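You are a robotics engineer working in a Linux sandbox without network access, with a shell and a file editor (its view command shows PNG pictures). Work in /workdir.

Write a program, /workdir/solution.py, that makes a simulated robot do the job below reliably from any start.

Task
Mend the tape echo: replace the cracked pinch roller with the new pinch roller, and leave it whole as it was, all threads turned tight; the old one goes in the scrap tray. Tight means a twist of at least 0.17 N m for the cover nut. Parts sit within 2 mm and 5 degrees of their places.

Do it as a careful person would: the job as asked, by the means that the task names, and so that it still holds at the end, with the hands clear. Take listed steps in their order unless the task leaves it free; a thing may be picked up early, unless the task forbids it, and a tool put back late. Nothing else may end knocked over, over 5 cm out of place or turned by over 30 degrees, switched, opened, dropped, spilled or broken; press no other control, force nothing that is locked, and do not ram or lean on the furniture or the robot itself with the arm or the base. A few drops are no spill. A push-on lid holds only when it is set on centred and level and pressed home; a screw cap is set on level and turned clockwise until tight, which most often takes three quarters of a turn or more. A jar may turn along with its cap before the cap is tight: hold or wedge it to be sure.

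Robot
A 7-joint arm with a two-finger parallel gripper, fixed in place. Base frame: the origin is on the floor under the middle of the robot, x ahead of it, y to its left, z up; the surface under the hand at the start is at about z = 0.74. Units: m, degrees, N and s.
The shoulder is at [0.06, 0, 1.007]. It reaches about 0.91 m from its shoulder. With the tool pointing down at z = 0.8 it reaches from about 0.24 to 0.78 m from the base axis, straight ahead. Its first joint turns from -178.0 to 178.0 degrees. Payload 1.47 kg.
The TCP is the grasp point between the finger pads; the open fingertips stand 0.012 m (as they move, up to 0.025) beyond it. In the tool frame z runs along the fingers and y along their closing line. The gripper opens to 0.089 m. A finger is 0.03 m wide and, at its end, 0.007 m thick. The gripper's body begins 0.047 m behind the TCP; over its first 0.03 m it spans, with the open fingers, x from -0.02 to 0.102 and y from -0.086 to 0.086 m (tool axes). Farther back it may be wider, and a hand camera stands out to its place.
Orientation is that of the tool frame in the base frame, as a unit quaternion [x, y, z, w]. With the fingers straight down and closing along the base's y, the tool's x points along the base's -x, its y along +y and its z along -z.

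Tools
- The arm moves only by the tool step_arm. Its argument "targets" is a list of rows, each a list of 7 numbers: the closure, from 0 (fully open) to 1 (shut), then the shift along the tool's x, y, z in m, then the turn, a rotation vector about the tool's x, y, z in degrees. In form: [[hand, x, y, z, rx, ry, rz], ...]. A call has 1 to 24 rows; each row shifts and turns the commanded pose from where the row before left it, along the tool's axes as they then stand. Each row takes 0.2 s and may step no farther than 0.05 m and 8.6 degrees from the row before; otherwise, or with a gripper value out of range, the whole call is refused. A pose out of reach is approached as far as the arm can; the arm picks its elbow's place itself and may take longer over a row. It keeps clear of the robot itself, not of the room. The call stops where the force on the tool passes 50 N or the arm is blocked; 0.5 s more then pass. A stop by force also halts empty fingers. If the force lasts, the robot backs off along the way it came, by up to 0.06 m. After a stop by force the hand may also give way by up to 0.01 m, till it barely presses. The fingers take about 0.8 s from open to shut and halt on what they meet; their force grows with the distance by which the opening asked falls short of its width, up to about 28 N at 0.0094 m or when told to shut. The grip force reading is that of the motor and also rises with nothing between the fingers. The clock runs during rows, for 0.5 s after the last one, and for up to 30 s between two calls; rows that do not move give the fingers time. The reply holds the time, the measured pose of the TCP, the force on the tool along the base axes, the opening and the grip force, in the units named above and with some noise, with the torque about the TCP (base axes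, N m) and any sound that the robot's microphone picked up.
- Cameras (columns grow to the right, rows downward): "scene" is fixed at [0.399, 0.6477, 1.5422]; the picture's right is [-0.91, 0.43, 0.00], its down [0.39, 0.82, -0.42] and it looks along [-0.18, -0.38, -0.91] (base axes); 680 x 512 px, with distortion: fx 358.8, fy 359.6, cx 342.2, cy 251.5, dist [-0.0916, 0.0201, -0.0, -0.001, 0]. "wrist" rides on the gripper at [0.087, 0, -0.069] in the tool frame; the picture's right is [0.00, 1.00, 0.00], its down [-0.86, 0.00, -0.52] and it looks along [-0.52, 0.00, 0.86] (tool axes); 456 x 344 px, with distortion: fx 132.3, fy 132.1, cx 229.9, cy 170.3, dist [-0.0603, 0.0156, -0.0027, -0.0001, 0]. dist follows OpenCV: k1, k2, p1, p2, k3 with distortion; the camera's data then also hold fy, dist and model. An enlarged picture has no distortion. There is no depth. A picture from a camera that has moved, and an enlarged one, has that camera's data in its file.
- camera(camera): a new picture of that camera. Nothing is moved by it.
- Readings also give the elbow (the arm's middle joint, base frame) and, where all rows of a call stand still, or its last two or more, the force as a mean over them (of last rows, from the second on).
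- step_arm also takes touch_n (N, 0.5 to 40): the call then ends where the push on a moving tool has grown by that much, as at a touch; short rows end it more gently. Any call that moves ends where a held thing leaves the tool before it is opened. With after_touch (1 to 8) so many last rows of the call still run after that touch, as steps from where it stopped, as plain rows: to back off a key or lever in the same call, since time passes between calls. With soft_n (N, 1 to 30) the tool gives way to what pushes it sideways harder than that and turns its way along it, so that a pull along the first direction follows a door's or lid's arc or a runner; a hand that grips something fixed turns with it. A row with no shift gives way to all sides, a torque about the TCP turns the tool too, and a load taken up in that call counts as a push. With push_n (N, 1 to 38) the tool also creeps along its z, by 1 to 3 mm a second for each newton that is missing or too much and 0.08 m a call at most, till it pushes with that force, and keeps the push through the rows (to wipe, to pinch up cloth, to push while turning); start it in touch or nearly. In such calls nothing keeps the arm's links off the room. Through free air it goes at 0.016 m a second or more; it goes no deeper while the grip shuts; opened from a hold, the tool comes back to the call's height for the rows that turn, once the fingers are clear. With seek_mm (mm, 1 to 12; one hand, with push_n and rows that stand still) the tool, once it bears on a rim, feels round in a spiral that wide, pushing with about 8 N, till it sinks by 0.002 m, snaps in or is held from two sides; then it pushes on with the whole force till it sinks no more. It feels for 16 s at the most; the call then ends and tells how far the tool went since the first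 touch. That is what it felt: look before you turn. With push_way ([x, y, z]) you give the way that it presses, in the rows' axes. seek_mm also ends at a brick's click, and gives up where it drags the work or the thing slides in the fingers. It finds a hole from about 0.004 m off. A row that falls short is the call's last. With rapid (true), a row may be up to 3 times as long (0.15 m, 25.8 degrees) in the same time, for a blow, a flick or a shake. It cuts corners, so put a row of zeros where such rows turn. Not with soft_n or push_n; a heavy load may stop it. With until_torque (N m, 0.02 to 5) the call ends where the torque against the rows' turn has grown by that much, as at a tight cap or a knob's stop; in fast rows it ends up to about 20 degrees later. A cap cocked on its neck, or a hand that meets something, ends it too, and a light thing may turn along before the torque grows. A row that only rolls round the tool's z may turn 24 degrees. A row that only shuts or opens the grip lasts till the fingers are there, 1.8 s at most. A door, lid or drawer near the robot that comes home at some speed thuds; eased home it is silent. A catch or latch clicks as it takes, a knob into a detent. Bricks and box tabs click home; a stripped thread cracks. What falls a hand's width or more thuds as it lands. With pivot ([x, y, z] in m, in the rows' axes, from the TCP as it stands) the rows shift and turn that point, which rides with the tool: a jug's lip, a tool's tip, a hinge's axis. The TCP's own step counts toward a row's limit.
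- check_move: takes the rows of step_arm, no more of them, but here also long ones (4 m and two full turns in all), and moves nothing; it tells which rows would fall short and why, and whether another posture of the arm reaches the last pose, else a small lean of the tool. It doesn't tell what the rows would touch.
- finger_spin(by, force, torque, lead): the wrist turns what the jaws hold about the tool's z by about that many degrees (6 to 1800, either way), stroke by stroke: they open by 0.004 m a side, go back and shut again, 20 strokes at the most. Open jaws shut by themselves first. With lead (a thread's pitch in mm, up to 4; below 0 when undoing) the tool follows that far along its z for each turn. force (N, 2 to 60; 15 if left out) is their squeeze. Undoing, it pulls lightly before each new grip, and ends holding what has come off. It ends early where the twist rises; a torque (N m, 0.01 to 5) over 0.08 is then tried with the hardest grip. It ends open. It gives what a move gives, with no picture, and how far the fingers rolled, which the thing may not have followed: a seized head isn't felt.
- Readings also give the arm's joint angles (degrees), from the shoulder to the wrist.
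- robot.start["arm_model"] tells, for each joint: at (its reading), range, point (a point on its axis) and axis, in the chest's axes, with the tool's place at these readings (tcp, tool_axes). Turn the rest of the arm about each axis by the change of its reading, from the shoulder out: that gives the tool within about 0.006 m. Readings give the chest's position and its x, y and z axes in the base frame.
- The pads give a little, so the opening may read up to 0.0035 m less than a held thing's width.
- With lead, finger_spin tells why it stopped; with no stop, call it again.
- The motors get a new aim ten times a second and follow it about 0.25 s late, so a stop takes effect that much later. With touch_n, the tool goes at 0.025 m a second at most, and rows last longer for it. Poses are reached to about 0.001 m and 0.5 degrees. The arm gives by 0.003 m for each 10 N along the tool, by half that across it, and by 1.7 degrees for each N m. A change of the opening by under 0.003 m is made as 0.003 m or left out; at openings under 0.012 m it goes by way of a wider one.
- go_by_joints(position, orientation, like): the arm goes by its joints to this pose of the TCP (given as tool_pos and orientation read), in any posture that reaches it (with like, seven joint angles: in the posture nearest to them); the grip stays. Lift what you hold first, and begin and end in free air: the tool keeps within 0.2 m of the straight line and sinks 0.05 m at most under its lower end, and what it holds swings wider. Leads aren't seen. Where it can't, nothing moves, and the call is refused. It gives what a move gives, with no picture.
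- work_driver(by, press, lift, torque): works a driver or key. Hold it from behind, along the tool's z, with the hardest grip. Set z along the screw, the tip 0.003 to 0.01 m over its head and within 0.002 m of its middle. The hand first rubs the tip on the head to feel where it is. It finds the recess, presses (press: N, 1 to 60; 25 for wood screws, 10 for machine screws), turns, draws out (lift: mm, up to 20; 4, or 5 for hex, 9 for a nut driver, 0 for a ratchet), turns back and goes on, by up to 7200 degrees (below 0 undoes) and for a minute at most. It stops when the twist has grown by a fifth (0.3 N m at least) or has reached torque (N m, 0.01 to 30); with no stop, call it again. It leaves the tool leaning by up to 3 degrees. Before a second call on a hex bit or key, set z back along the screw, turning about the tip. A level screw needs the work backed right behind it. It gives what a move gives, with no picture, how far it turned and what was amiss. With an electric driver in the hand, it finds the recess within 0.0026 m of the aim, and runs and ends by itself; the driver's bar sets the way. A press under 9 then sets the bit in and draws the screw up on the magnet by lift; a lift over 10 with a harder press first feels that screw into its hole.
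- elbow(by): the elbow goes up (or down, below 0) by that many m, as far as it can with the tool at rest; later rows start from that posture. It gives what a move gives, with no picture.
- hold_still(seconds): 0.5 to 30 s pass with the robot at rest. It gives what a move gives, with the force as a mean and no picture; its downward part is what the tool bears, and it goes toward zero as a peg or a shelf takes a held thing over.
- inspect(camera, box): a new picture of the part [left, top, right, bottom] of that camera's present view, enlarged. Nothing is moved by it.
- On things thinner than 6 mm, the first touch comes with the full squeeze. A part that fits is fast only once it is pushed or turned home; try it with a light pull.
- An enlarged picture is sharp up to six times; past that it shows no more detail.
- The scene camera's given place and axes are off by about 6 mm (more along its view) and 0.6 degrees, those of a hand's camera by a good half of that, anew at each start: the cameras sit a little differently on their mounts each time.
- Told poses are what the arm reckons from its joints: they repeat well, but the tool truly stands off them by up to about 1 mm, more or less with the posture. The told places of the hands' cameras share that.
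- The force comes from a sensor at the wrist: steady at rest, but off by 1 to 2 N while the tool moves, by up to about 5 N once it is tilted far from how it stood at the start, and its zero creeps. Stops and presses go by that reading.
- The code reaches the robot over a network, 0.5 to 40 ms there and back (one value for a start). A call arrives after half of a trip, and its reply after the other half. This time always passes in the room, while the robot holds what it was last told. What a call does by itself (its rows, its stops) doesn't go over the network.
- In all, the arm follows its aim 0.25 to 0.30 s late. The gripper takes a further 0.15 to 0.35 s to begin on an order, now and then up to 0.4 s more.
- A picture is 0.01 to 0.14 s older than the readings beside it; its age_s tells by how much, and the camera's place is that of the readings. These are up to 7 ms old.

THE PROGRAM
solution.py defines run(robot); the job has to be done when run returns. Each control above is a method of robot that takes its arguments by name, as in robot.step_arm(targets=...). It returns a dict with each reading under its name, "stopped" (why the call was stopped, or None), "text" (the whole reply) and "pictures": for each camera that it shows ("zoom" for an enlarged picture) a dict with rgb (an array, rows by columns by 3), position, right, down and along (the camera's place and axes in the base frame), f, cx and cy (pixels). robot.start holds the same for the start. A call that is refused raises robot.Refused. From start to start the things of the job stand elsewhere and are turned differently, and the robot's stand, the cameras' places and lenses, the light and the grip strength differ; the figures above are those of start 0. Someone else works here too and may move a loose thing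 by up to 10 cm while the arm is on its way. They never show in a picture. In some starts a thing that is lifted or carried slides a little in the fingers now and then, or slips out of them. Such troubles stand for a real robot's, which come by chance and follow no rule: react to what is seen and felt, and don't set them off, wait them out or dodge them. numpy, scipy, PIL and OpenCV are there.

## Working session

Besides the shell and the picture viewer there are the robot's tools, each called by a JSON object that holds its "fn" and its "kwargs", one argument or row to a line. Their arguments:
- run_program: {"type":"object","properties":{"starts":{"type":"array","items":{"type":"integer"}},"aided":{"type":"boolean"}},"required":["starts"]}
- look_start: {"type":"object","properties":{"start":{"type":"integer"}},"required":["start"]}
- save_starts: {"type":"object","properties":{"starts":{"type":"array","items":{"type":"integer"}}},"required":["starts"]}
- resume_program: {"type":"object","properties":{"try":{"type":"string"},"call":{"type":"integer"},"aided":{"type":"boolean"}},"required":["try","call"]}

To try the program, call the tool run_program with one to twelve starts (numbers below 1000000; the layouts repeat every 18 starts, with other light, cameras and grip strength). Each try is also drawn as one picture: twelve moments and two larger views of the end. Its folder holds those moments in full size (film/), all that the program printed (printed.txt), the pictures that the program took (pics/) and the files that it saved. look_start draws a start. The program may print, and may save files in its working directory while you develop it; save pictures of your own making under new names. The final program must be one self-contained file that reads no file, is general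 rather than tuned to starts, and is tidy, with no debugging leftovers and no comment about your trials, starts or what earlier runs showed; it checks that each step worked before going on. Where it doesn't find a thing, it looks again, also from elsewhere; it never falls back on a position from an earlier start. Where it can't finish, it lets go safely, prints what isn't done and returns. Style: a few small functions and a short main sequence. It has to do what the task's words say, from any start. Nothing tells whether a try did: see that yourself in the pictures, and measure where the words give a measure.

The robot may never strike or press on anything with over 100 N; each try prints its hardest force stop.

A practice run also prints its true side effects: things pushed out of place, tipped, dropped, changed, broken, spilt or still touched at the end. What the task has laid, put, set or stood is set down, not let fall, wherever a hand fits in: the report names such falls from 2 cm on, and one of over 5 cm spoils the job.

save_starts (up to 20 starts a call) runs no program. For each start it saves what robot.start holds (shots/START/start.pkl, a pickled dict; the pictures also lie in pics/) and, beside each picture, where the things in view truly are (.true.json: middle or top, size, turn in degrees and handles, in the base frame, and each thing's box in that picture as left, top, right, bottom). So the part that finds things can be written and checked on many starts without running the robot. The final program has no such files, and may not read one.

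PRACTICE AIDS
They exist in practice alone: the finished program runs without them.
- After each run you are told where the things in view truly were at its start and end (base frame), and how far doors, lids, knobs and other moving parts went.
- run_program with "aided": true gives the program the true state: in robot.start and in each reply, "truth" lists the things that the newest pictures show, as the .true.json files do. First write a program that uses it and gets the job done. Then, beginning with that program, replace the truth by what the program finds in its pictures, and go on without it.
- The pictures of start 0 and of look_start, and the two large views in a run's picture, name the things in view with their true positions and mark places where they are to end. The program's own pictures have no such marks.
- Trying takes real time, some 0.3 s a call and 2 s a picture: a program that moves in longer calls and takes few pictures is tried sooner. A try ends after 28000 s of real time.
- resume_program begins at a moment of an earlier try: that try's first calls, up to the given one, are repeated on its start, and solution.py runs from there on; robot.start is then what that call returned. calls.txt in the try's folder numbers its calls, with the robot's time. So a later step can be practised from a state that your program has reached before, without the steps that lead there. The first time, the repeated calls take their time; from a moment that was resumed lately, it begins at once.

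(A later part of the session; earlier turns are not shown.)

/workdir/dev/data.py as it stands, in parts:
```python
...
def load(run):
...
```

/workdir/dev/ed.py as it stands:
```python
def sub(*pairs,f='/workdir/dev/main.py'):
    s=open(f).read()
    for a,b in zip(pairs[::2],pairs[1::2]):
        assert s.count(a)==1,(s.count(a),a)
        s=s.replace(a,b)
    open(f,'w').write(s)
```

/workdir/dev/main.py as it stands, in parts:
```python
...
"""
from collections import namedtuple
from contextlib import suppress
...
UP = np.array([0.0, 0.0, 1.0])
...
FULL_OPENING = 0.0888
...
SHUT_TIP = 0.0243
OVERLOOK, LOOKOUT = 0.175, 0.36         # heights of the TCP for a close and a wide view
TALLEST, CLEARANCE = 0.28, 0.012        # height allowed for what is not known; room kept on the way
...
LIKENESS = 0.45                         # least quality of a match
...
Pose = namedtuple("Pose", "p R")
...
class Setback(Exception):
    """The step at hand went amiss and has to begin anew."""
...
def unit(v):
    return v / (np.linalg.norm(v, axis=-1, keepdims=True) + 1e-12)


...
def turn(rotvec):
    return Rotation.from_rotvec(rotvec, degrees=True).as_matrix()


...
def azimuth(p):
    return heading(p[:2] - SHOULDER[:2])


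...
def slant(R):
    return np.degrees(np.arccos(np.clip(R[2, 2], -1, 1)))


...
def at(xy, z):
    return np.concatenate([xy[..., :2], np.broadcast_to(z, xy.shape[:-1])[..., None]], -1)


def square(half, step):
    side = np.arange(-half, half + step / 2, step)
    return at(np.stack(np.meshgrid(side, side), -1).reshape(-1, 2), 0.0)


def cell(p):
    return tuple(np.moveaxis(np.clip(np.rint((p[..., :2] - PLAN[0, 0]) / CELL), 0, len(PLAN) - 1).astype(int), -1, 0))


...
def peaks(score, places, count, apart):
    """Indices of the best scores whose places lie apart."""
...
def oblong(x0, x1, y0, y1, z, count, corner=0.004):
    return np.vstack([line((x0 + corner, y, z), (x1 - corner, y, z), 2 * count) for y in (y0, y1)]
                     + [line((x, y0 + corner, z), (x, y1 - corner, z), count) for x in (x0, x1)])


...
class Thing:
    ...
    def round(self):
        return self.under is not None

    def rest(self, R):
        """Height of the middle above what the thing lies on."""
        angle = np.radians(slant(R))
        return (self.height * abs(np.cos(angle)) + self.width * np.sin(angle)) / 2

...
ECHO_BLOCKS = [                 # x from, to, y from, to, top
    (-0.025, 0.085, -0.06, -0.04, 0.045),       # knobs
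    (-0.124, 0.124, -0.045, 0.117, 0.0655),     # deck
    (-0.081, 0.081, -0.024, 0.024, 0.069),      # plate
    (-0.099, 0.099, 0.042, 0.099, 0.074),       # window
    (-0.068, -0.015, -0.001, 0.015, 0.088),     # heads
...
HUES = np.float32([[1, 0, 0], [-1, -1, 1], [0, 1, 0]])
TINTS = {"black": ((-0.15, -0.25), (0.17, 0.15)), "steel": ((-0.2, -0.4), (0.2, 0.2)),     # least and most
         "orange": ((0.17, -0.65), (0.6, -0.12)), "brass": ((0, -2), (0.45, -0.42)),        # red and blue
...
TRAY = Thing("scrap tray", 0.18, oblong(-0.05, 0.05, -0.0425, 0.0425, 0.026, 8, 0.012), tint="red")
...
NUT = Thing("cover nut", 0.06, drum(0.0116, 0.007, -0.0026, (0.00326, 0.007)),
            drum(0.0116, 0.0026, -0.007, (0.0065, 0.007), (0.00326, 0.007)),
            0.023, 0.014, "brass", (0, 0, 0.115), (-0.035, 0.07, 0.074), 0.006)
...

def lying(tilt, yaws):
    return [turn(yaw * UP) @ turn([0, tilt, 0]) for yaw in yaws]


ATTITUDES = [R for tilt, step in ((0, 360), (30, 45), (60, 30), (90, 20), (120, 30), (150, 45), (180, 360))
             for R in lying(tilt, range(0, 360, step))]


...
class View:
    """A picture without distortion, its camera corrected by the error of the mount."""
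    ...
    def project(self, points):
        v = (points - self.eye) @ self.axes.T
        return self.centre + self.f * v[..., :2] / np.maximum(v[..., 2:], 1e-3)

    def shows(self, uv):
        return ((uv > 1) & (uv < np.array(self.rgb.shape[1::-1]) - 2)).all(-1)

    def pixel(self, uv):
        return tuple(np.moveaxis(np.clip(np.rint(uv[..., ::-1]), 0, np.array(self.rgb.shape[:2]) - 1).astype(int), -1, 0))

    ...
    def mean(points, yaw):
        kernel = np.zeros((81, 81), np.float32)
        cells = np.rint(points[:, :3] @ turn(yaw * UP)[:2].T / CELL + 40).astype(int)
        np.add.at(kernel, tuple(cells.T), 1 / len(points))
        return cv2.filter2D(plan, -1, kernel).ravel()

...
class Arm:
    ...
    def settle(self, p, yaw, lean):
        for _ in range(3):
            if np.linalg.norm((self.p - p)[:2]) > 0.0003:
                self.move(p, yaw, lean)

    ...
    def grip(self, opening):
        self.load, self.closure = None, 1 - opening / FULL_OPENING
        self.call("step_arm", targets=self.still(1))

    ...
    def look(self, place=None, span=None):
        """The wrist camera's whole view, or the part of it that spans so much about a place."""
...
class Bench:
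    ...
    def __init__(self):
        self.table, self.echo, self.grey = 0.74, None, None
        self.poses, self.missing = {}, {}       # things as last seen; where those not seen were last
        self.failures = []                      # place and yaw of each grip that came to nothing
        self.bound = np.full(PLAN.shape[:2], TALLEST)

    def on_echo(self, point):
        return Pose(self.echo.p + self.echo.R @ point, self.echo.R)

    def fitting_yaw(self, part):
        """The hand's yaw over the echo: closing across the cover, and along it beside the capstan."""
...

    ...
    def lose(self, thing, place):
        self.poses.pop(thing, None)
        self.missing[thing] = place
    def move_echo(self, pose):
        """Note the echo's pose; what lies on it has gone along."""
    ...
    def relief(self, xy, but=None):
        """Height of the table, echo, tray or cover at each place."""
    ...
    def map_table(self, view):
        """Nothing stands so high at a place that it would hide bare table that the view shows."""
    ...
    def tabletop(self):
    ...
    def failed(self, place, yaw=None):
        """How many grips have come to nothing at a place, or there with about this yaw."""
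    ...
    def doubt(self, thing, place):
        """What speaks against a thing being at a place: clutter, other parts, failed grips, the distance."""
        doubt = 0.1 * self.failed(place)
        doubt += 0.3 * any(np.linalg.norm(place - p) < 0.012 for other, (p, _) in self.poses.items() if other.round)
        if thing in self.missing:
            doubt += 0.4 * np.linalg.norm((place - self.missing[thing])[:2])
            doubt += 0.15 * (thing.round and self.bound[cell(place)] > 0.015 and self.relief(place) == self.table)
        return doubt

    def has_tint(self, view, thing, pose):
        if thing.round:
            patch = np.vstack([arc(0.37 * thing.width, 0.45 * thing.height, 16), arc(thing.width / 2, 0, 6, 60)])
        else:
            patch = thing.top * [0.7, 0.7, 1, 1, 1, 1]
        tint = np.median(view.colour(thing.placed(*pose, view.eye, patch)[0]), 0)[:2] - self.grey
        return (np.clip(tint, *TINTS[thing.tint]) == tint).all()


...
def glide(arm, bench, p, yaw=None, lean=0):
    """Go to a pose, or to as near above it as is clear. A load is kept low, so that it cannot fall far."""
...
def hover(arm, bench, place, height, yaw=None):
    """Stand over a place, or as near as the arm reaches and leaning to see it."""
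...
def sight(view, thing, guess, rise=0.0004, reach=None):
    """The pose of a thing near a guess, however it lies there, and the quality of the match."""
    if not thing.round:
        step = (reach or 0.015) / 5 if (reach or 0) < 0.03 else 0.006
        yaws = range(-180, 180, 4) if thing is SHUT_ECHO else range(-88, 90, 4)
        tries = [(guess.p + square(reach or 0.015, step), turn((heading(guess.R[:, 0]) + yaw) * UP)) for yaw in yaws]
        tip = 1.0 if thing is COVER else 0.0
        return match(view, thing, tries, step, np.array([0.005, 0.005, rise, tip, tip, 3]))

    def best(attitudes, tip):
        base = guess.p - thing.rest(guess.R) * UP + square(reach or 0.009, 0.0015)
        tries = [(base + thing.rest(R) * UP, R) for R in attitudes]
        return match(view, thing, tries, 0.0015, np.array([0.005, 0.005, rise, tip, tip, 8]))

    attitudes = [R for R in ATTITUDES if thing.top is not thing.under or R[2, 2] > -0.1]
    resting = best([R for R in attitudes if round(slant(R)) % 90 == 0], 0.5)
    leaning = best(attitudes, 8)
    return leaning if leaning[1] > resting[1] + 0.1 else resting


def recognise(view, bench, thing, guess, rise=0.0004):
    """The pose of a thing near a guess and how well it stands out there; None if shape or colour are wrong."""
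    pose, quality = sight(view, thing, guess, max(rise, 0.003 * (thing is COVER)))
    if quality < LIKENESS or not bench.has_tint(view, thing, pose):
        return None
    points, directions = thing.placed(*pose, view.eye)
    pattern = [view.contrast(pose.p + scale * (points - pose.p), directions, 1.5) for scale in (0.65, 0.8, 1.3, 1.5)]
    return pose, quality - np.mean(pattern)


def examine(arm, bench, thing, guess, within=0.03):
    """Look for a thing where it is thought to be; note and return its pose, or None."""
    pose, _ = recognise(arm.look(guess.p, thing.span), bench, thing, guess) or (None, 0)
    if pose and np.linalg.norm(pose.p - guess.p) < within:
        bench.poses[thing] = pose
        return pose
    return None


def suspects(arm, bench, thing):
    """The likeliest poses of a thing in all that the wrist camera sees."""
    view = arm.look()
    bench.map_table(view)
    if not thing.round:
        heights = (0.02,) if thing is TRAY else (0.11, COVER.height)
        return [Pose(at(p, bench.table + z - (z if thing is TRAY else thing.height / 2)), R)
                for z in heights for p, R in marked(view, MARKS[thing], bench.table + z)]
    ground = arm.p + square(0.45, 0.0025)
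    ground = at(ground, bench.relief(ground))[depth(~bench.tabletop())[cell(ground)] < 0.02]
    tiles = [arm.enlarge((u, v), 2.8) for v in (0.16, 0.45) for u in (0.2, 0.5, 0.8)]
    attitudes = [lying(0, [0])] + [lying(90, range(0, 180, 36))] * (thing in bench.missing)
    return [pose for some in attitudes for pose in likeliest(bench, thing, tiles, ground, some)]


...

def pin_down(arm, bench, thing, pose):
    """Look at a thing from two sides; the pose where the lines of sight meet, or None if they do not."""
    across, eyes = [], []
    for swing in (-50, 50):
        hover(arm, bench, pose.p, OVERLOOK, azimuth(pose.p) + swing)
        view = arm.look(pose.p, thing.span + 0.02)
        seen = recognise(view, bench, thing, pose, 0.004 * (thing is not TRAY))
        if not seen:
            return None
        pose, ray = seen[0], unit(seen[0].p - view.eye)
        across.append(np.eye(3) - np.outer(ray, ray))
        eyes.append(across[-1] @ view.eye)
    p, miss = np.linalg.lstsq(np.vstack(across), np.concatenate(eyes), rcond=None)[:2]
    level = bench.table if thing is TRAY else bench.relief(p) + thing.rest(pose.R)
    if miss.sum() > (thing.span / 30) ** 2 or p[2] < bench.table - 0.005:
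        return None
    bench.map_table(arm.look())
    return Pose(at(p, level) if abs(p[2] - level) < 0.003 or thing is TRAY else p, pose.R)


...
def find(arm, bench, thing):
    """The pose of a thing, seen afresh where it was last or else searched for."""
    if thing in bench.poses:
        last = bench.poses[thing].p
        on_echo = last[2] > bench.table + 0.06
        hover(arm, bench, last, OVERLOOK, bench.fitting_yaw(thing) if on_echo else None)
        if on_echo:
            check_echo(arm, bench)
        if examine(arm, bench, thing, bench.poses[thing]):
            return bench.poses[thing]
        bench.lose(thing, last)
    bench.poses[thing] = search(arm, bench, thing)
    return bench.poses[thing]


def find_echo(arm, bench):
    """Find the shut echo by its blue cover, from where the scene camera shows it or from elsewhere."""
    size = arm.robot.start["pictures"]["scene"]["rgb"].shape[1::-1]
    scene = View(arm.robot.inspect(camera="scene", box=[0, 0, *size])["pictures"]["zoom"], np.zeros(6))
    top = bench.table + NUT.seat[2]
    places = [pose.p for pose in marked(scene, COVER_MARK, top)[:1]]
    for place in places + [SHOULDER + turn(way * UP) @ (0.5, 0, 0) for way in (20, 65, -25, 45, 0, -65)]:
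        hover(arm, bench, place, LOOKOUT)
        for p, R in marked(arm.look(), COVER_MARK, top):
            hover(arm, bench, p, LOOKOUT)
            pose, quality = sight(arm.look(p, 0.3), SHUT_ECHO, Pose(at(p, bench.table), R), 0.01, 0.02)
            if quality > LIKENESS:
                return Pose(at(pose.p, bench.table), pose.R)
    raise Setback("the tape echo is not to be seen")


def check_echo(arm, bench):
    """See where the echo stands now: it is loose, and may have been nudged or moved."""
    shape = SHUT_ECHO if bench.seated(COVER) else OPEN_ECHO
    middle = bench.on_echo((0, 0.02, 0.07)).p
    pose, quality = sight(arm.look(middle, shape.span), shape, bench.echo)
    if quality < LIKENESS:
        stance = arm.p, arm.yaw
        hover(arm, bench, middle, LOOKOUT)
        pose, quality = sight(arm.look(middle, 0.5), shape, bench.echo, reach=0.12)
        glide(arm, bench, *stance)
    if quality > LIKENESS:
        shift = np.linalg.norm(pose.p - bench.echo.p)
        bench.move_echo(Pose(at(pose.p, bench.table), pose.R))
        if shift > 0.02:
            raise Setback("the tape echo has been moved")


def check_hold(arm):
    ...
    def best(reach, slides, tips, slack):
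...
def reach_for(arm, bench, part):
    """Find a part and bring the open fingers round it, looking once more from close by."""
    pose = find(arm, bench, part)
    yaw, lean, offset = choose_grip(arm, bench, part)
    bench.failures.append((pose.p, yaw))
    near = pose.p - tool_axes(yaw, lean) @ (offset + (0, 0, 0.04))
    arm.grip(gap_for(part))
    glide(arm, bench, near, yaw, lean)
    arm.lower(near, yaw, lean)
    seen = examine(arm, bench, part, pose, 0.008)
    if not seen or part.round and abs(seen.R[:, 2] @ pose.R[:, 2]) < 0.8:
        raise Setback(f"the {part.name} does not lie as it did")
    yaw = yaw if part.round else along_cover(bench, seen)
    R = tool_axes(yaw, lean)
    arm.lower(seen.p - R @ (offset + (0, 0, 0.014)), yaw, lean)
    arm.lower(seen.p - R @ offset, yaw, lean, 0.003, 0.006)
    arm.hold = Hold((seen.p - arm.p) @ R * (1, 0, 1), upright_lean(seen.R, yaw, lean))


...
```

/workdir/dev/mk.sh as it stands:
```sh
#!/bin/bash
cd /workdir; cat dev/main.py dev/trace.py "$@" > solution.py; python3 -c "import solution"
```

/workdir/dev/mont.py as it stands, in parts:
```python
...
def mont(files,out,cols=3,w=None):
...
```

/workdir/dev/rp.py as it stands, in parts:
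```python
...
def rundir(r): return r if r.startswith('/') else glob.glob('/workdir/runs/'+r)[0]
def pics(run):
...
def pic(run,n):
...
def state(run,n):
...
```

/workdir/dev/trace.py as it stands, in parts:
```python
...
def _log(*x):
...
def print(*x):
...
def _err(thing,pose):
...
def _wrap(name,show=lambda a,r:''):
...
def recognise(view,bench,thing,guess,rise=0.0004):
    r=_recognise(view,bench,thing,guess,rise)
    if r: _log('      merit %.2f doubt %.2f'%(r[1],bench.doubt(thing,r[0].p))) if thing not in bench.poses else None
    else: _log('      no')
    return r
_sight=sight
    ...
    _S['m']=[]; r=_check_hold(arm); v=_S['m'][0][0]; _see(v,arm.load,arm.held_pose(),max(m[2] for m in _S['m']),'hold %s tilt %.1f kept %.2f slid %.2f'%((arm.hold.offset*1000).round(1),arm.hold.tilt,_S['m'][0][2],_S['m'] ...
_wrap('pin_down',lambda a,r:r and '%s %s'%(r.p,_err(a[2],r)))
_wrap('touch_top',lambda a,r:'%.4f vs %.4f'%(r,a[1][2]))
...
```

```bash
cd /workdir; awk '/===== .* find new roller/{f=1} f' runs/018_start8/log.txt | cut -c1-175 | head -150
```

```text
===== 124 find new roller t 200.1
   #134 new roller q 0.74 [ 0.526  -0.3179  0.7472] slant 0 yaw -122.5 err [-295.  -359.9    0.2] tilt 0 
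      merit 0.31 doubt 0.00
   #135 new roller q 0.71 [ 0.7481 -0.3833  0.7537] slant 46 yaw -90.4 err [ -72.9 -425.3    6.7] tilt 0 
      no
   #136 new roller q 0.50 [ 0.7823 -0.3819  0.7537] slant 53 yaw -89.4 err [ -38.7 -423.9    6.7] tilt 0 
      no
   #137 new roller q 0.58 [0.6423 0.1657 0.7537] slant 69 yaw 95.7 err [-178.7  123.7    6.7] tilt 0 
      no
   #139 new roller q 0.59 [ 0.5262 -0.3104  0.748 ] slant 25 yaw -89.3 err [-294.8 -352.4    1. ] tilt 0 
      merit 0.05 doubt 0.00
   #141 new roller q 0.65 [ 0.5222 -0.3157  0.7454] slant 22 yaw 24.8 err [-298.8 -357.7   -1.6] tilt 0 
      merit 0.12 doubt 0.00
  142 pin_down new roller [ 0.5265 -0.3144  0.7575] err [-294.5 -356.4   10.5] tilt 0
===== 142 lay_aside cover nut t 216.9
   #144 tape echo q 0.68 [0.5565 0.0239 0.7402] slant 0 yaw -90.5  
   #145 cover nut q 0.63 [0.5565 0.0239 0.8552] slant 0 yaw -10.4 err [ 0.5 -0.1  0.2] tilt 0 
   #149 cover nut q 0.62 [0.5566 0.0234 0.8552] slant 0 yaw -0.5 err [ 0.6 -0.6  0.2] tilt 0 
   152 finger_spin {'by': -1800, 'lead': -1.0, 'torque': 0.6} t 294.9 [0.5567, 0.0242, 0.8778] F [0.0, 0.1, -0.5] w 0.0359 gf 0.1   -880.0 [-14.3, 12.0, 18.2, 118.1, -5.7, 51.
   153 finger_spin {'by': -1800, 'lead': -1.0, 'torque': 0.6} t 370.9 [0.5572, 0.0236, 0.8801] F [0.1, 0.1, -0.3] w 0.0367 gf 0.0   -900.0 [-13.1, 11.5, 16.3, 118.5, -3.6, 50.
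   154 finger_spin {'by': -1800, 'lead': -1.0, 'torque': 0.6} t 416.5 [0.556, 0.0241, 0.8862] F [0.1, 0.0, -0.5] w 0.024 gf 27.2 it has come off its thread and is still held  
   #156 cover nut q 0.67 [0.5569 0.0241 0.8771] slant 3 yaw 157.5 err [ 0.9 -0.9  0.1] tilt 0 hold [-1.2  0.2 20.4] tilt 3.1 kept 0.55 slid 0.67
  158 best_stance cover nut at [0.6268 0.0583 0.8212] rel -4 lean 3 x -0.001 [1, 1, 0, 0, 0, 0]
   #160 cover nut q 0.77 [0.6272 0.0582 0.8332] slant 4 yaw -167.0 err [-0.8 -0.8 -0.8] tilt 3 hold [-1.4  0.2 21. ] tilt -0.9 kept 0.64 slid 0.77
   162 step_arm {'touch_n': 2.5} t 428.4 [0.6268, 0.0583, 0.8415] F [0.6, 0.1, 0.3] w 0.024 gf 27.9 stopped in row 8: touch   
   #165 cover nut q 0.60 [0.6275 0.0579 0.8212] slant 0 yaw 13.7 err [ 0.5 -1.1  0.2] tilt 0 
===== 165 lay_aside head cover t 431.3
   #168 tape echo q 0.76 [0.556  0.0236 0.7401] slant 0 yaw -90.6  
   #169 head cover q 0.89 [0.5557 0.0238 0.8284] slant 1 yaw -90.5 err [-0.3 -0.2  1.4] tilt 0 
   #174 head cover q 0.92 [0.5567 0.0237 0.8271] slant 0 yaw -90.5 err [ 0.7 -0.3  0.1] tilt 0 
   #179 head cover q 0.92 [0.5572 0.0233 0.839 ] slant 0 yaw 89.2 err [ 0.2 -0.7 -0. ] tilt 0 hold [-0.3  0.2 20.1] tilt 0.0 kept 0.88 slid 0.92
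   180 step_arm {} t 452.1 [0.5566, 0.0239, 0.9142] F [-0.3, -0.2, -0.4] w 0.0224 gf 2.2 stopped in row 5: the held thing left the tool   
## Setback: the head cover has left the fingers
   #186 head cover q 0.88 [0.557  0.0238 0.8267] slant 0 yaw 89.9 err [ 1.  -0.2 -0.3] tilt 0 
      merit 0.76 doubt 0.00
   #187 head cover q 0.39 [ 0.5951 -0.3067  0.8296] slant 0 yaw 0.5 err [  39.1 -330.7    2.6] tilt 0 
      no
   #188 head cover q 0.44 [0.5527 0.0405 0.761 ] slant 0 yaw 90.0 err [ -3.3  16.5 -66. ] tilt 0 
      no
   #189 head cover q 0.44 [ 0.5061 -0.4714  0.7606] slant 0 yaw 88.6 err [ -49.9 -495.4  -66.4] tilt 0 
      no
   #192 head cover q 0.73 [0.5568 0.0239 0.827 ] slant 0 yaw 90.2 err [ 0.8 -0.1 -0. ] tilt 0 
      merit 0.59 doubt 0.00
   #194 head cover q 0.80 [0.5568 0.0238 0.8273] slant 0 yaw 89.8 err [ 0.8 -0.2  0.3] tilt 0 
      merit 0.64 doubt 0.00
  195 pin_down head cover [0.5568 0.0238 0.8272] err [ 0.8 -0.2  0.2] tilt 0
   #199 head cover q 0.92 [0.5566 0.0237 0.8269] slant 0 yaw 89.8 err [ 0.6 -0.3 -0.1] tilt 0 
   #204 head cover q 0.92 [0.5568 0.0236 0.839 ] slant 0 yaw 89.6 err [ 0.8 -1.4  0. ] tilt 0 hold [-0.4  0.1 19.7] tilt 0.2 kept 0.90 slid 0.92
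   #207 head cover q 0.76 [0.6259 0.0221 0.8665] slant 1 yaw 89.6 err [ 0.9 -1.9  0.5] tilt 0 hold [-1.1  0.3 19.5] tilt 1.4 kept 0.68 slid 0.76
   209 step_arm {'touch_n': 2.5} t 492.9 [0.626, 0.0242, 0.8545] F [0.0, -0.1, 0.3] w 0.0559 gf 27.2 stopped in row 8: touch   
   #212 head cover q 0.94 [0.6264 0.0243 0.8357] slant 1 yaw 89.6 err [ 0.4 -0.7  0.7] tilt 0 
===== 212 lay_aside roller cap t 496.0
   #215 tape echo q 0.73 [0.557  0.0241 0.7404] slant 0 yaw -90.6  
   #216 roller cap q 0.74 [ 0.5497 -0.0262  0.8362] slant 0 yaw 161.1 err [-0.3 -0.2  0.2] tilt 0 
   #220 roller cap q 0.73 [ 0.5495 -0.0264  0.8362] slant 0 yaw 169.9 err [-0.5 -0.4  0.2] tilt 0 
   224 step_arm {'soft_n': 2} t 513.5 [0.5517, -0.0262, 0.8695] F [0.2, 0.2, 0.0] w 0.0189 gf 27.8  pop  
   #225 roller cap q 0.72 [ 0.5508 -0.0265  0.8479] slant 1 yaw 13.7 err [-0.2 -0.5 -0.1] tilt 1 hold [-0.3  0.2 21.6] tilt -0.7 kept 0.72 slid 0.72
  227 best_stance roller cap at [ 0.6265 -0.0267  0.8617] rel -3 lean -1 x -0.000 [0, 0, 0, 0, 0, 0]
   #230 roller cap q 0.73 [ 0.6266 -0.0267  0.8739] slant 1 yaw -141.1 err [-0.4 -0.7 -0.1] tilt 1 hold [-0.4  0.2 21.7] tilt -1.2 kept 0.72 slid 0.73
   232 step_arm {'touch_n': 2.5} t 520.4 [0.6279, -0.0265, 0.8832] F [0.1, 0.0, 0.5] w 0.0189 gf 27.6 stopped in row 8: touch   
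   #235 roller cap q 0.68 [ 0.6272 -0.0268  0.8617] slant 0 yaw 142.6 err [-0.8 -0.8  0.7] tilt 0 
      no
## Setback: the roller cap is not seen where it was set
   #240 tape echo q 0.49 [0.5567 0.0241 0.7403] slant 0 yaw -90.2  
   #241 roller cap q 0.70 [ 0.627  -0.0268  0.8617] slant 0 yaw 142.4 err [-1.  -0.8  0.7] tilt 0 
      no
   #251 roller cap q 0.66 [0.5695 0.0661 0.8392] slant 62 yaw 176.5 err [-58.5  92.1 -21.8] tilt 0 
      merit 0.32 doubt 0.04
   #252 roller cap q 0.66 [0.5735 0.0433 0.8377] slant 81 yaw 84.0 err [-54.5  69.3 -23.3] tilt 0 
      merit 0.38 doubt 0.04
   #253 roller cap q 0.49 [0.5648 0.0867 0.8187] slant 90 yaw -99.5 err [-63.2 112.7 -42.3] tilt 0 
      merit 0.17 doubt 0.05
   #254 roller cap q 0.57 [0.5444 0.0225 0.8202] slant 117 yaw 1.2 err [-83.6  48.5 -40.8] tilt 0 
      merit 0.33 doubt 0.04
   #255 roller cap q 0.56 [ 0.6635 -0.0304  0.8152] slant 82 yaw 179.6 err [ 35.5  -4.4 -45.8] tilt 0 
      merit 0.26 doubt 0.01
   #256 roller cap q 0.59 [0.5721 0.0779 0.8377] slant 90 yaw 2.4 err [-55.9 103.9 -23.3] tilt 0 
      merit 0.32 doubt 0.05
   #257 roller cap q 0.67 [0.5691 0.066  0.8392] slant 63 yaw -178.6 err [-58.9  92.  -21.8] tilt 0 
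      merit 0.33 doubt 0.04
   #258 roller cap q 0.54 [ 0.6636 -0.0088  0.8152] slant 82 yaw 179.6 err [ 35.6  17.2 -45.8] tilt 0 
      merit 0.25 doubt 0.02
   #261 roller cap q 0.56 [0.5684 0.0448 0.8379] slant 116 yaw -1.1 err [-59.6  70.8 -23.1] tilt 0 
      merit 0.33 doubt 0.04
   #263 roller cap q 0.42 [0.5642 0.0446 0.8352] slant 90 yaw 59.0 err [-63.8  70.6 -25.8] tilt 0 
      no
  263 pin_down roller cap None
   #265 roller cap q 0.46 [0.5501 0.0313 0.818 ] slant 90 yaw -146.9 err [-77.9  57.3 -43. ] tilt 0 
      merit 0.25 doubt 0.04
   #267 roller cap q 0.41 [0.5571 0.0362 0.8176] slant 90 yaw 56.9 err [-70.9  62.2 -43.4] tilt 0 
      no
  267 pin_down roller cap None
   #277 roller cap q 0.59 [0.5677 0.0796 0.8377] slant 90 yaw 178.8 err [-60.3 105.6 -23.3] tilt 0 
      merit 0.35 doubt 0.05
   #278 roller cap q 0.62 [0.5675 0.0491 0.8377] slant 90 yaw 179.3 err [-60.5  75.1 -23.3] tilt 0 
      merit 0.33 doubt 0.04
   #279 roller cap q 0.58 [ 0.5557 -0.0244  0.8457] slant 180 yaw -98.0 err [-72.3   1.6 -15.3] tilt 0 
      no
   #280 roller cap q 0.46 [0.5454 0.0247 0.8187] slant 90 yaw 90.0 err [-82.6  50.7 -42.3] tilt 0 
      merit 0.18 doubt 0.04
   #281 roller cap q 0.71 [ 0.5079 -0.0563  0.7947] slant 71 yaw 179.4 err [-120.1  -30.3  -66.3] tilt 0 
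      merit 0.41 doubt 0.05
   #282 roller cap q 0.55 [ 0.4902 -0.0656  0.7497] slant 90 yaw 1.0 err [-137.8  -39.6 -111.3] tilt 0 
      merit 0.21 doubt 0.06
   #283 roller cap q 0.50 [ 0.4899 -0.0217  0.7497] slant 90 yaw -12.0 err [-138.1    4.3 -111.3] tilt 0 
      merit 0.22 doubt 0.05
   #284 roller cap q 0.66 [ 0.5153 -0.0523  0.8152] slant 71 yaw 179.3 err [-112.7  -26.3  -45.8] tilt 0 
      merit 0.35 doubt 0.05
   #287 roller cap q 0.53 [ 0.5044 -0.0647  0.7919] slant 90 yaw 177.1 err [-123.6  -38.7  -69.1] tilt 0 
      merit 0.26 doubt 0.20
   #289 roller cap q 0.49 [ 0.5056 -0.0564  0.7905] slant 90 yaw -179.8 err [-122.4  -30.4  -70.5] tilt 0 
      merit 0.27 doubt 0.05
  290 pin_down roller cap [ 0.5009 -0.0597  0.7776] err [-127.1  -33.7  -83.4] tilt 0
   #292 roller cap q 0.44 [ 0.5002 -0.0598  0.7776] slant 90 yaw -177.7 err [-127.8  -33.8  -83.4] tilt 0 
      no
   #302 roller cap q 0.65 [0.5637 0.0609 0.8392] slant 114 yaw -90.6 err [-64.3  86.9 -21.8] tilt 0 
      merit 0.34 doubt 0.05
   #303 roller cap q 0.87 [ 0.6284 -0.0267  0.8617] slant 0 yaw -146.0 err [ 0.4 -0.7  0.7] tilt 0 
      no
   #304 roller cap q 0.63 [0.5657 0.0459 0.8377] slant 90 yaw -178.8 err [-62.3  71.9 -23.3] tilt 0 
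      merit 0.32 doubt 0.05
   #305 roller cap q 0.67 [0.5611 0.0895 0.8202] slant 116 yaw -89.8 err [-66.9 115.5 -40.8] tilt 0 
      merit 0.30 doubt 0.06
   #306 roller cap q 0.62 [ 0.5066 -0.0605  0.7947] slant 90 yaw 2.0 err [-121.4  -34.5  -66.3] tilt 0 
      merit 0.28 doubt 0.00
   #307 roller cap q 0.65 [ 0.5115 -0.0616  0.8152] slant 97 yaw -179.8 err [-116.5  -35.6  -45.8] tilt 0 
      merit 0.39 doubt 0.00
   #308 roller cap q 0.57 [0.5061 0.02   0.7947] slant 90 yaw 5.4 err [-121.9   46.   -66.3] tilt 0 
      merit 0.27 doubt 0.03
   #309 roller cap q 0.53 [0.5123 0.0146 0.8152] slant 90 yaw -20.2 err [-115.7   40.6  -45.8] tilt 0 
      merit 0.25 doubt 0.03
   #312 roller cap q 0.52 [ 0.5122 -0.0724  0.8159] slant 90 yaw -0.4 err [-115.8  -46.4  -45.1] tilt 0 
      merit 0.28 doubt 0.01
   #314 roller cap q 0.44 [ 0.5155 -0.0628  0.8185] slant 115 yaw -0.3 err [-112.5  -36.8  -42.5] tilt 0 
      no
  314 pin_down roller cap None
   #316 roller cap q 0.54 [0.5683 0.0653 0.8375] slant 118 yaw -2.4 err [-59.7  91.3 -23.5] tilt 0 
      merit 0.32 doubt 0.06
   #318 roller cap q 0.47 [0.5707 0.0756 0.8394] slant 90 yaw 124.5 err [-57.3 101.6 -21.6] tilt 0 
      merit 0.30 doubt 0.06
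  319 pin_down roller cap [0.5654 0.07   0.8271] err [-62.6  96.  -33.9] tilt 0
  321 best_stance roller cap at [0.5654 0.07   0.8271] rel 63 lean 60 x -0.008 [45, 3, 1, 0, 0, 45]
   #326 roller cap q 0.45 [0.5654 0.0695 0.8231] slant 180 yaw 117.0 err [-62.6  95.5 -37.9] tilt 0 
## Setback: the roller cap does not lie as it did
   #331 tape echo q 0.71 [0.5562 0.0236 0.7402] slant 0 yaw -90.6  
   #332 roller cap q 0.58 [0.5609 0.0659 0.827 ] slant 90 yaw -91.5 err [-67.1  91.9 -34. ] tilt 0 
   #334 tape echo q 0.73 [0.5561 0.0238 0.7402] slant 0 yaw -90.7  
   #335 roller cap q 0.60 [0.5611 0.0662 0.827 ] slant 90 yaw -93.5 err [-66.9  92.2 -34. ] tilt 0 
  337 best_stance roller cap at [0.5611 0.0662 0.827 ] rel -79 lean 0 x 0.000 [45, 15, 0, 0, 0, 0]
   #341 roller cap q 0.46 [0.5657 0.0646 0.823 ] slant 0 yaw -178.6 err [-62.3  90.6 -38. ] tilt 0 
```

```bash
cd /workdir/dev; python3 tints.py '018*'; python3 rp.py 018_start8 4 340 235 303 281 319 134 139 323 264 2>&1 | tail -1; python3 - <<'E'
from rp import *
from mont import mont
P=pics('018_start8'); P1=pics('018_start1')
mont([P[235],P[303],P[281],P[134],P1[264],P1[323],P1[343],P[319]],'a.png',4,340)
E
```

```text
cover nut 17 rejected 0 min [ 0.0285 -1.0447  4.2141] med [ 0.2483 -0.9992  4.5798] max [ 0.2727 -0.4904  5.1155]
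scrap tray 65 rejected 0 min [ 0.6181 -0.279   3.7872] med [ 0.8638 -0.17    4.0191] max [ 1.0799 -0.0643  4.365 ]
new roller 8 rejected 0 min [ 0.0016 -0.2124  2.8863] med [ 0.02   -0.0366  4.0775] max [ 0.0677 -0.0028  4.1895]
head cover 20 rejected 0 min [-0.302   0.2552  4.7501] med [-0.2607  0.2653  4.9417] max [-0.235   0.2967  5.1316]
roller cap 17 rejected 3 min [-0.1361 -0.04    5.1466] med [-0.089   0.1224  5.4863] max [0.0018 0.22   5.5616]
cracked roller 6 rejected 0 min [ 0.3609 -0.4314  4.075 ] med [ 0.398  -0.3985  4.4618] max [ 0.4148 -0.3244  4.6717]
KeyError: 323Traceback (most recent call last):
  File "/workdir/dev/tints.py", line 26, in <module>
    for t in TINTS: cv2.drawMarker(im,f(*t),(0,0,0))
                                      ~^^^^
TypeError: <lambda>() takes 2 positional arguments but 5 were given
```

View /workdir/dev/a.png

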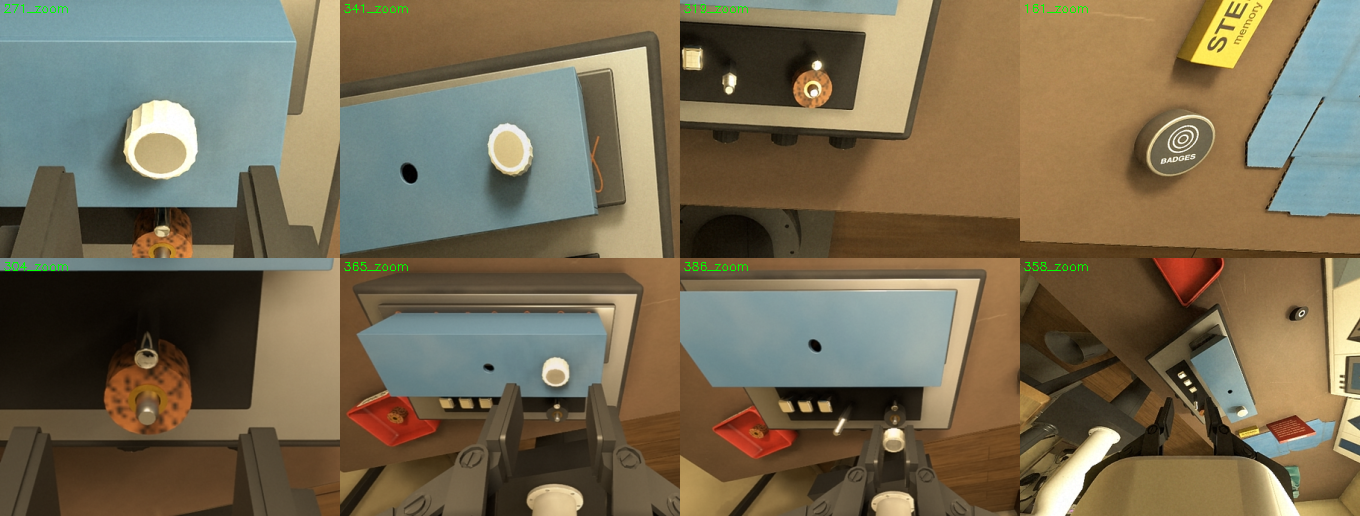

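```bash
cd /workdir/dev; cat > u10.py <<'E'
from rp import *
from main import *
import main
for name,top in (('outer',oblong(-0.05, 0.05, -0.0425, 0.0425, 0.026, 8, 0.012)),
   ('both',np.vstack([oblong(-0.05, 0.05, -0.0425, 0.0425, 0.025, 6, 0.012),oblong(-0.0465, 0.0465, -0.039, 0.039, 0.025, 6, 0.01)])),
   ('inner',oblong(-0.0465, 0.0465, -0.039, 0.039, 0.025, 8, 0.01)),
   ('outer24',oblong(-0.0505, 0.0505, -0.043, 0.043, 0.023, 8, 0.012)),):
  TRAY.top=top; E=[]; F=[]
  for run in ('018_start1','018_start8'):
    rec=pickle.load(open(rundir(run)+'/rec.pkl','rb')); mount,b=state(run,100); P=pics(run)
    rs=[r for r in rec if r[1]=='scrap tray' and r[0] in P]
    print(rs[0][9]['scrap tray']) if name=='outer' else 0
    for r in rs[:24]:
        t=r[9]['scrap tray']; v=View(pic(run,r[0]),mount); v.eye,v.axes=r[5],r[6]
        true=np.linalg.norm((r[2]-t['centre'])[:2])<0.03
        g=recognise(v,b,TRAY,Pose(r[2],r[3]))
        if true: E.append([*((g[0].p-t['centre'])[:2]*1000),g[1]] if g else [99,99,0])
        elif g: F.append(g[1])
  E=np.array(E); print(name,len(E),'err',np.percentile(np.hypot(E[:,0],E[:,1]),[50,90,100]),'merit',np.percentile(E[:,2],[0,10,50]),'false',np.round(F,2))
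E
python3 u10.py
```

```text
{'name': 'scrap tray', 'centre': [0.39, 0.155, 0.753], 'size': [0.1, 0.085, 0.026], 'yaw': 99.0, 'tilt': 0, 'foot_top_z': [0.74, 0.766]}
{'name': 'scrap tray', 'centre': [0.666, 0.229, 0.753], 'size': [0.1, 0.085, 0.026], 'yaw': 95.0, 'tilt': 0, 'foot_top_z': [0.74, 0.766]}
outer 33 err [  1.5863   4.2892 140.0071] merit [0.     0.5168 0.6667] false [0.38 0.54 0.47 0.48 0.48 0.43]
both 33 err [  1.4666   3.7212 140.0071] merit [0.     0.3839 0.4397] false [0.38 0.39 0.4  0.24 0.24 0.28 0.33 0.26]
inner 33 err [  3.2814   8.066  140.0071] merit [0.     0.324  0.3883] false [0.34 0.52 0.57 0.26 0.43 0.27 0.26 0.45]
outer24 33 err [  0.9967   3.1972 140.0071] merit [0.     0.4951 0.6391] false [0.4  0.52 0.48 0.49 0.48 0.52]
```

```bash
cd /workdir/dev; python3 - <<'E'
from ed import sub
sub('oblong(-0.05, 0.05, -0.0425, 0.0425, 0.026, 8, 0.012)','oblong(-0.0505, 0.0505, -0.043, 0.043, 0.023, 8, 0.012)',
'"steel": ((-0.2, -0.4), (0.2, 0.2)),','"steel": ((-0.3, -0.4), (0.2, 0.4)),',
'OVERLOOK, LOOKOUT = 0.175, 0.36         # heights of the TCP for a close and a wide view',
'OVERLOOK, SURVEY, LOOKOUT = 0.175, 0.24, 0.36   # heights of the TCP for a view of a part, the echo, the table',
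# sight
'''    attitudes = [R for R in ATTITUDES if thing.top is not thing.under or R[2, 2] > -0.1]
    resting = best([R for R in attitudes if round(slant(R)) % 90 == 0], 0.5)
    leaning = best(attitudes, 8)
    return leaning if leaning[1] > resting[1] + 0.1 else resting
''','''    fits = [best([R for R in attitudes if thing.top is not thing.under or R[2, 2] > -0.1], tip)
            for attitudes, tip in ((FLAT, 0.5), (ON_EDGE, 0.5), (LEANING, 8))]
    return fits[np.argmax([quality - rarity for (_, quality), rarity in zip(fits, (0, 0.04, 0.12))])]
''',
'''def lying(tilt, yaws):
    return [turn(yaw * UP) @ turn([0, tilt, 0]) for yaw in yaws]


ATTITUDES = [R for tilt, step in ((0, 360), (30, 45), (60, 30), (90, 20), (120, 30), (150, 45), (180, 360))
             for R in lying(tilt, range(0, 360, step))]
''','''def lying(tilts, step):
    return [turn(yaw * UP) @ turn([0, tilt, 0]) for tilt in tilts for yaw in range(0, 360, step)]


FLAT, ON_EDGE, LEANING = lying((0, 180), 360), lying((90,), 20), lying((25, 55, 125, 155), 36)
''',
'''    attitudes = [lying(0, [0])] + [lying(90, range(0, 180, 36))] * (thing in bench.missing)
''','''    attitudes = [FLAT[:1]] + [ON_EDGE[:9:2]] * (thing in bench.missing)
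''',
'''        self.failures = []                      # place and yaw of each grip that came to nothing
''','''        self.failures = []                      # place and yaw of each grip that came to nothing
        self.searches = Counter()               # searches in vain, for each thing
        self.before = None                      # stance and view of the last survey of the echo
''',
'from collections import namedtuple','from collections import Counter, namedtuple',
'''        """What speaks against a thing being at a place: clutter, other parts, failed grips, the distance."""
        doubt = 0.1 * self.failed(place)
        doubt += 0.3 * any(np.linalg.norm(place - p) < 0.012 for other, (p, _) in self.poses.items() if other.round)
        if thing in self.missing:
            doubt += 0.4 * np.linalg.norm((place - self.missing[thing])[:2])
            doubt += 0.15 * (thing.round and self.bound[cell(place)] > 0.015 and self.relief(place) == self.table)
        return doubt
''','''        """What speaks against a thing being at a place: failed grips, other parts, the knobs, clutter."""
        doubt = 0.1 * self.failed(place)
        if thing.round:
            level = self.relief(place) - self.table
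            doubt += 0.3 * any(np.linalg.norm(place - p) < 0.012 for other, (p, _) in self.poses.items() if other.round)
            doubt += 0.3 * np.isclose(level, ECHO_BLOCKS[0][4])
            doubt += 0.15 * (thing in self.missing and level == 0 and self.bound[cell(place)] > 0.015)
        return doubt
''')
s=open('main.py').read()
a=s.index('def pin_down'); b=s.index('def find_echo')
s=s[:a]+'''def changes(arm, bench, thing):
    """Poses of a thing at the places that look different since the last survey of the echo."""
    stance, before = bench.before
    arm.grip(FULL_OPENING)
    glide(arm, bench, *stance)
    arm.settle(*stance)
    view, blur = arm.look(), np.ones((3, 3))
    change = np.maximum(view.rgb - cv2.dilate(before.rgb, blur), cv2.erode(before.rgb, blur) - view.rgb).clip(0)
    change = cv2.GaussianBlur(change.max(-1) / (40 + (view.rgb + before.rgb).mean(-1)), (0, 0), 2.5)
    places = stance[0] + square(0.3, 0.002)
    places = at(places, bench.relief(places) + thing.height / 2)[bench.tabletop()[cell(places)]]
    uv = view.project(places)
    score = change[view.pixel(uv)] * view.shows(uv) * ~hidden(bench, view.eye, places)
    return [Pose(places[i], np.eye(3)) for i in peaks(score, places, 5, 0.02) if score[i] > 0.04]


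def hidden(bench, eye, places):
    """Whether the echo, tray or cover stands between an eye and each place."""
    sight_lines = places + np.arange(0.01, 0.2, 0.01)[:, None, None] * unit(eye - places)
    return (bench.relief(sight_lines) > sight_lines[..., 2]).any(0)


def pin_down(arm, bench, thing, pose):
    """Look at a thing from two sides: the pose where the lines of sight meet, and its merit."""
    across, eyes, merits = [], [], []
    for swing in (-50, 50):
        hover(arm, bench, pose.p, OVERLOOK, azimuth(pose.p) + swing)
        view = arm.look(pose.p, thing.span + 0.02)
        pose, merit = recognise(view, bench, thing, pose, 0.004 * (thing is not TRAY))
        if not merit:
            return pose, 0
        ray = unit(pose.p - view.eye)
        across.append(np.eye(3) - np.outer(ray, ray))
        eyes.append(across[-1] @ view.eye)
        merits.append(merit)
    p, miss = np.linalg.lstsq(np.vstack(across), np.concatenate(eyes), rcond=None)[:2]
    level = bench.table if thing is TRAY else bench.relief(p) + thing.rest(pose.R)
    resting = abs(p[2] - level) < thing.span / 20
    merit = (miss.sum() < (thing.span / 30) ** 2) * np.mean(merits) - 0.15 * (not resting) - bench.doubt(thing, p)
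    return Pose(at(p, level) if resting else p, pose.R), merit


def likeliest_of(arm, bench, thing, guesses, standard):
    """The pose of a thing if it is seen at one of the guesses, with this merit at least."""
    seen = [recognise(arm.look(guess.p, thing.span), bench, thing, guess) for guess in guesses]
    rated = [(merit - bench.doubt(thing, pose.p), pose) for pose, merit in seen]
    for merit, pose in sorted(rated, key=lambda entry: -entry[0])[:2]:
        if merit > standard - 0.1:
            pose, merit = pin_down(arm, bench, thing, pose)
            if merit > standard:
                bench.map_table(arm.look())
                return pose
    return None


def search(arm, bench, thing):
    """Search for a thing: where the echo's surroundings have changed, where it was last, and all round."""
    last = [bench.missing[thing]] if thing in bench.missing else []
    if last and thing.round and bench.before:
        pose = likeliest_of(arm, bench, thing, changes(arm, bench, thing), 0.2)
        if pose:
            return pose
    around = [bench.on_echo((x, y, 0)).p for x, y in ((0, 0), (0, 0.22), (-0.25, 0), (0.25, 0), (0, -0.15))]
    for place in last + around:
        hover(arm, bench, place, LOOKOUT)
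        pose = likeliest_of(arm, bench, thing, suspects(arm, bench, thing), 0.44 - 0.05 * min(bench.searches[thing], 4))
        if pose:
            return pose
    bench.searches[thing] += 1
    raise Setback(f"the {thing.name} is not to be seen")


def survey(arm, bench):
    """Look the echo over from above, and keep the view to tell later where a part has fallen."""
    arm.grip(FULL_OPENING)
    hover(arm, bench, bench.on_echo((0, 0.01, 0)).p, SURVEY, bench.fitting_yaw(NUT))
    check_echo(arm, bench, 0)
    bench.before = (arm.p, arm.yaw, arm.lean), arm.look()


def find(arm, bench, thing):
    """The pose of a thing, seen afresh where it was last or else searched for."""
    if thing in bench.poses:
        last = bench.poses[thing].p
        if last[2] < bench.table + 0.06 or not examine(arm, bench, thing, bench.poses[thing]):
            hover(arm, bench, last, OVERLOOK)
            if not examine(arm, bench, thing, bench.poses[thing]):
                bench.lose(thing, last)
    if thing not in bench.poses:
        bench.poses[thing] = search(arm, bench, thing)
    return bench.poses[thing]


'''+s[b:]
open('main.py','w').write(s)
sub('''    """The pose of a thing near a guess and how well it stands out there; None if shape or colour are wrong."""''',
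'''    """The pose of a thing near a guess and its merit: how well it stands out, 0 if shape or colour are wrong."""''',
'''thing, pose):
        return None
    points, directions''','''thing, pose):
        return pose, 0
    points, directions''',
'''    pose, _ = recognise(arm.look(guess.p, thing.span), bench, thing, guess) or (None, 0)
    if pose and np''','''    pose, merit = recognise(arm.look(guess.p, thing.span), bench, thing, guess)
    if merit and np''',
'''def check_echo(arm, bench):
    """See where the echo stands now: it is loose, and may have been nudged or moved."""''',
'''def check_echo(arm, bench, tolerance):
    """See whether the echo has shifted by more than a tolerance: it is loose, and may be nudged or moved."""''',
'''    if quality > LIKENESS:
        shift = np.linalg.norm(pose.p - bench.echo.p)
        bench.move_echo(Pose(at(pose.p, bench.table), pose.R))
        if shift > 0.02:
            raise Setback("the tape echo has been moved")
''','''    shift = np.linalg.norm(pose.p - bench.echo.p)
    if quality > LIKENESS and shift > tolerance:
        bench.move_echo(Pose(at(pose.p, bench.table), pose.R))
        if shift > 0.02:
            raise Setback("the tape echo has been moved")
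''',
'''        check_echo(arm, bench)
    seat, yaw''','''        check_echo(arm, bench, 0.004)
    seat, yaw''',
'''    pose = find(arm, bench, part)
    yaw, lean, offset = choose''','''    if part not in bench.poses:
        find(arm, bench, part)
    survey(arm, bench)
    pose = find(arm, bench, part)
    yaw, lean, offset = choose''')
E
python3 - <<'E'
import sys; sys.path.insert(0,'/workdir/dev')
from ed import sub
sub('''    if r: _log('      merit %.2f doubt %.2f'%(r[1],bench.doubt(thing,r[0].p))) if thing not in bench.poses else None
    else: _log('      no')
    return r''','''    with open('log.txt','rb+') as f: f.seek(-1,2); f.truncate()
    _log('M %.2f'%r[1],'D %.2f'%bench.doubt(thing,r[0].p) if thing not in bench.poses else '')
    return r''',
"_wrap('pin_down',lambda a,r:r and '%s %s'%(r.p,_err(a[2],r)))","_wrap('pin_down',lambda a,r:'%s %s M %.2f'%(r[0].p,_err(a[2],r[0]),r[1]))\n_wrap('changes',lambda a,r:[_err(a[2],x) for x in r])",
f='/workdir/dev/trace.py')
E
grep -n "def reach_for" -A8 /workdir/dev/main.py
```

```text
916:def reach_for(arm, bench, part):
917-    """Find a part and bring the open fingers round it, looking once more from close by."""
918-    if part not in bench.poses:
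919-        find(arm, bench, part)
920-    survey(arm, bench)
921-    pose = find(arm, bench, part)
922-    yaw, lean, offset = choose_grip(arm, bench, part)
923-    bench.failures.append((pose.p, yaw))
924-    near = pose.p - tool_axes(yaw, lean) @ (offset + (0, 0, 0.04))
```

```bash
cd /workdir/dev; ./mk.sh; cat > sumlog.sh <<'E'
#!/bin/bash
# sumlog.sh run from to : condensed log
awk -v a=${2:-0} -v b=${3:-9999} '{n=$1; if($1=="=====")n=$2; gsub("#","",n); if(n+0>0)c=n+0; if(c>=a&&c<=b)print}' /workdir/runs/$1/log.txt | sed -e 's/stopped in row/row/; s/step_arm //; s/ slant / s/; s/ yaw / y/; s/\[ /[/g; s/  */ /g' | cut -c1-${4:-150}
E
chmod +x sumlog.sh
```

```text
(no output)
```

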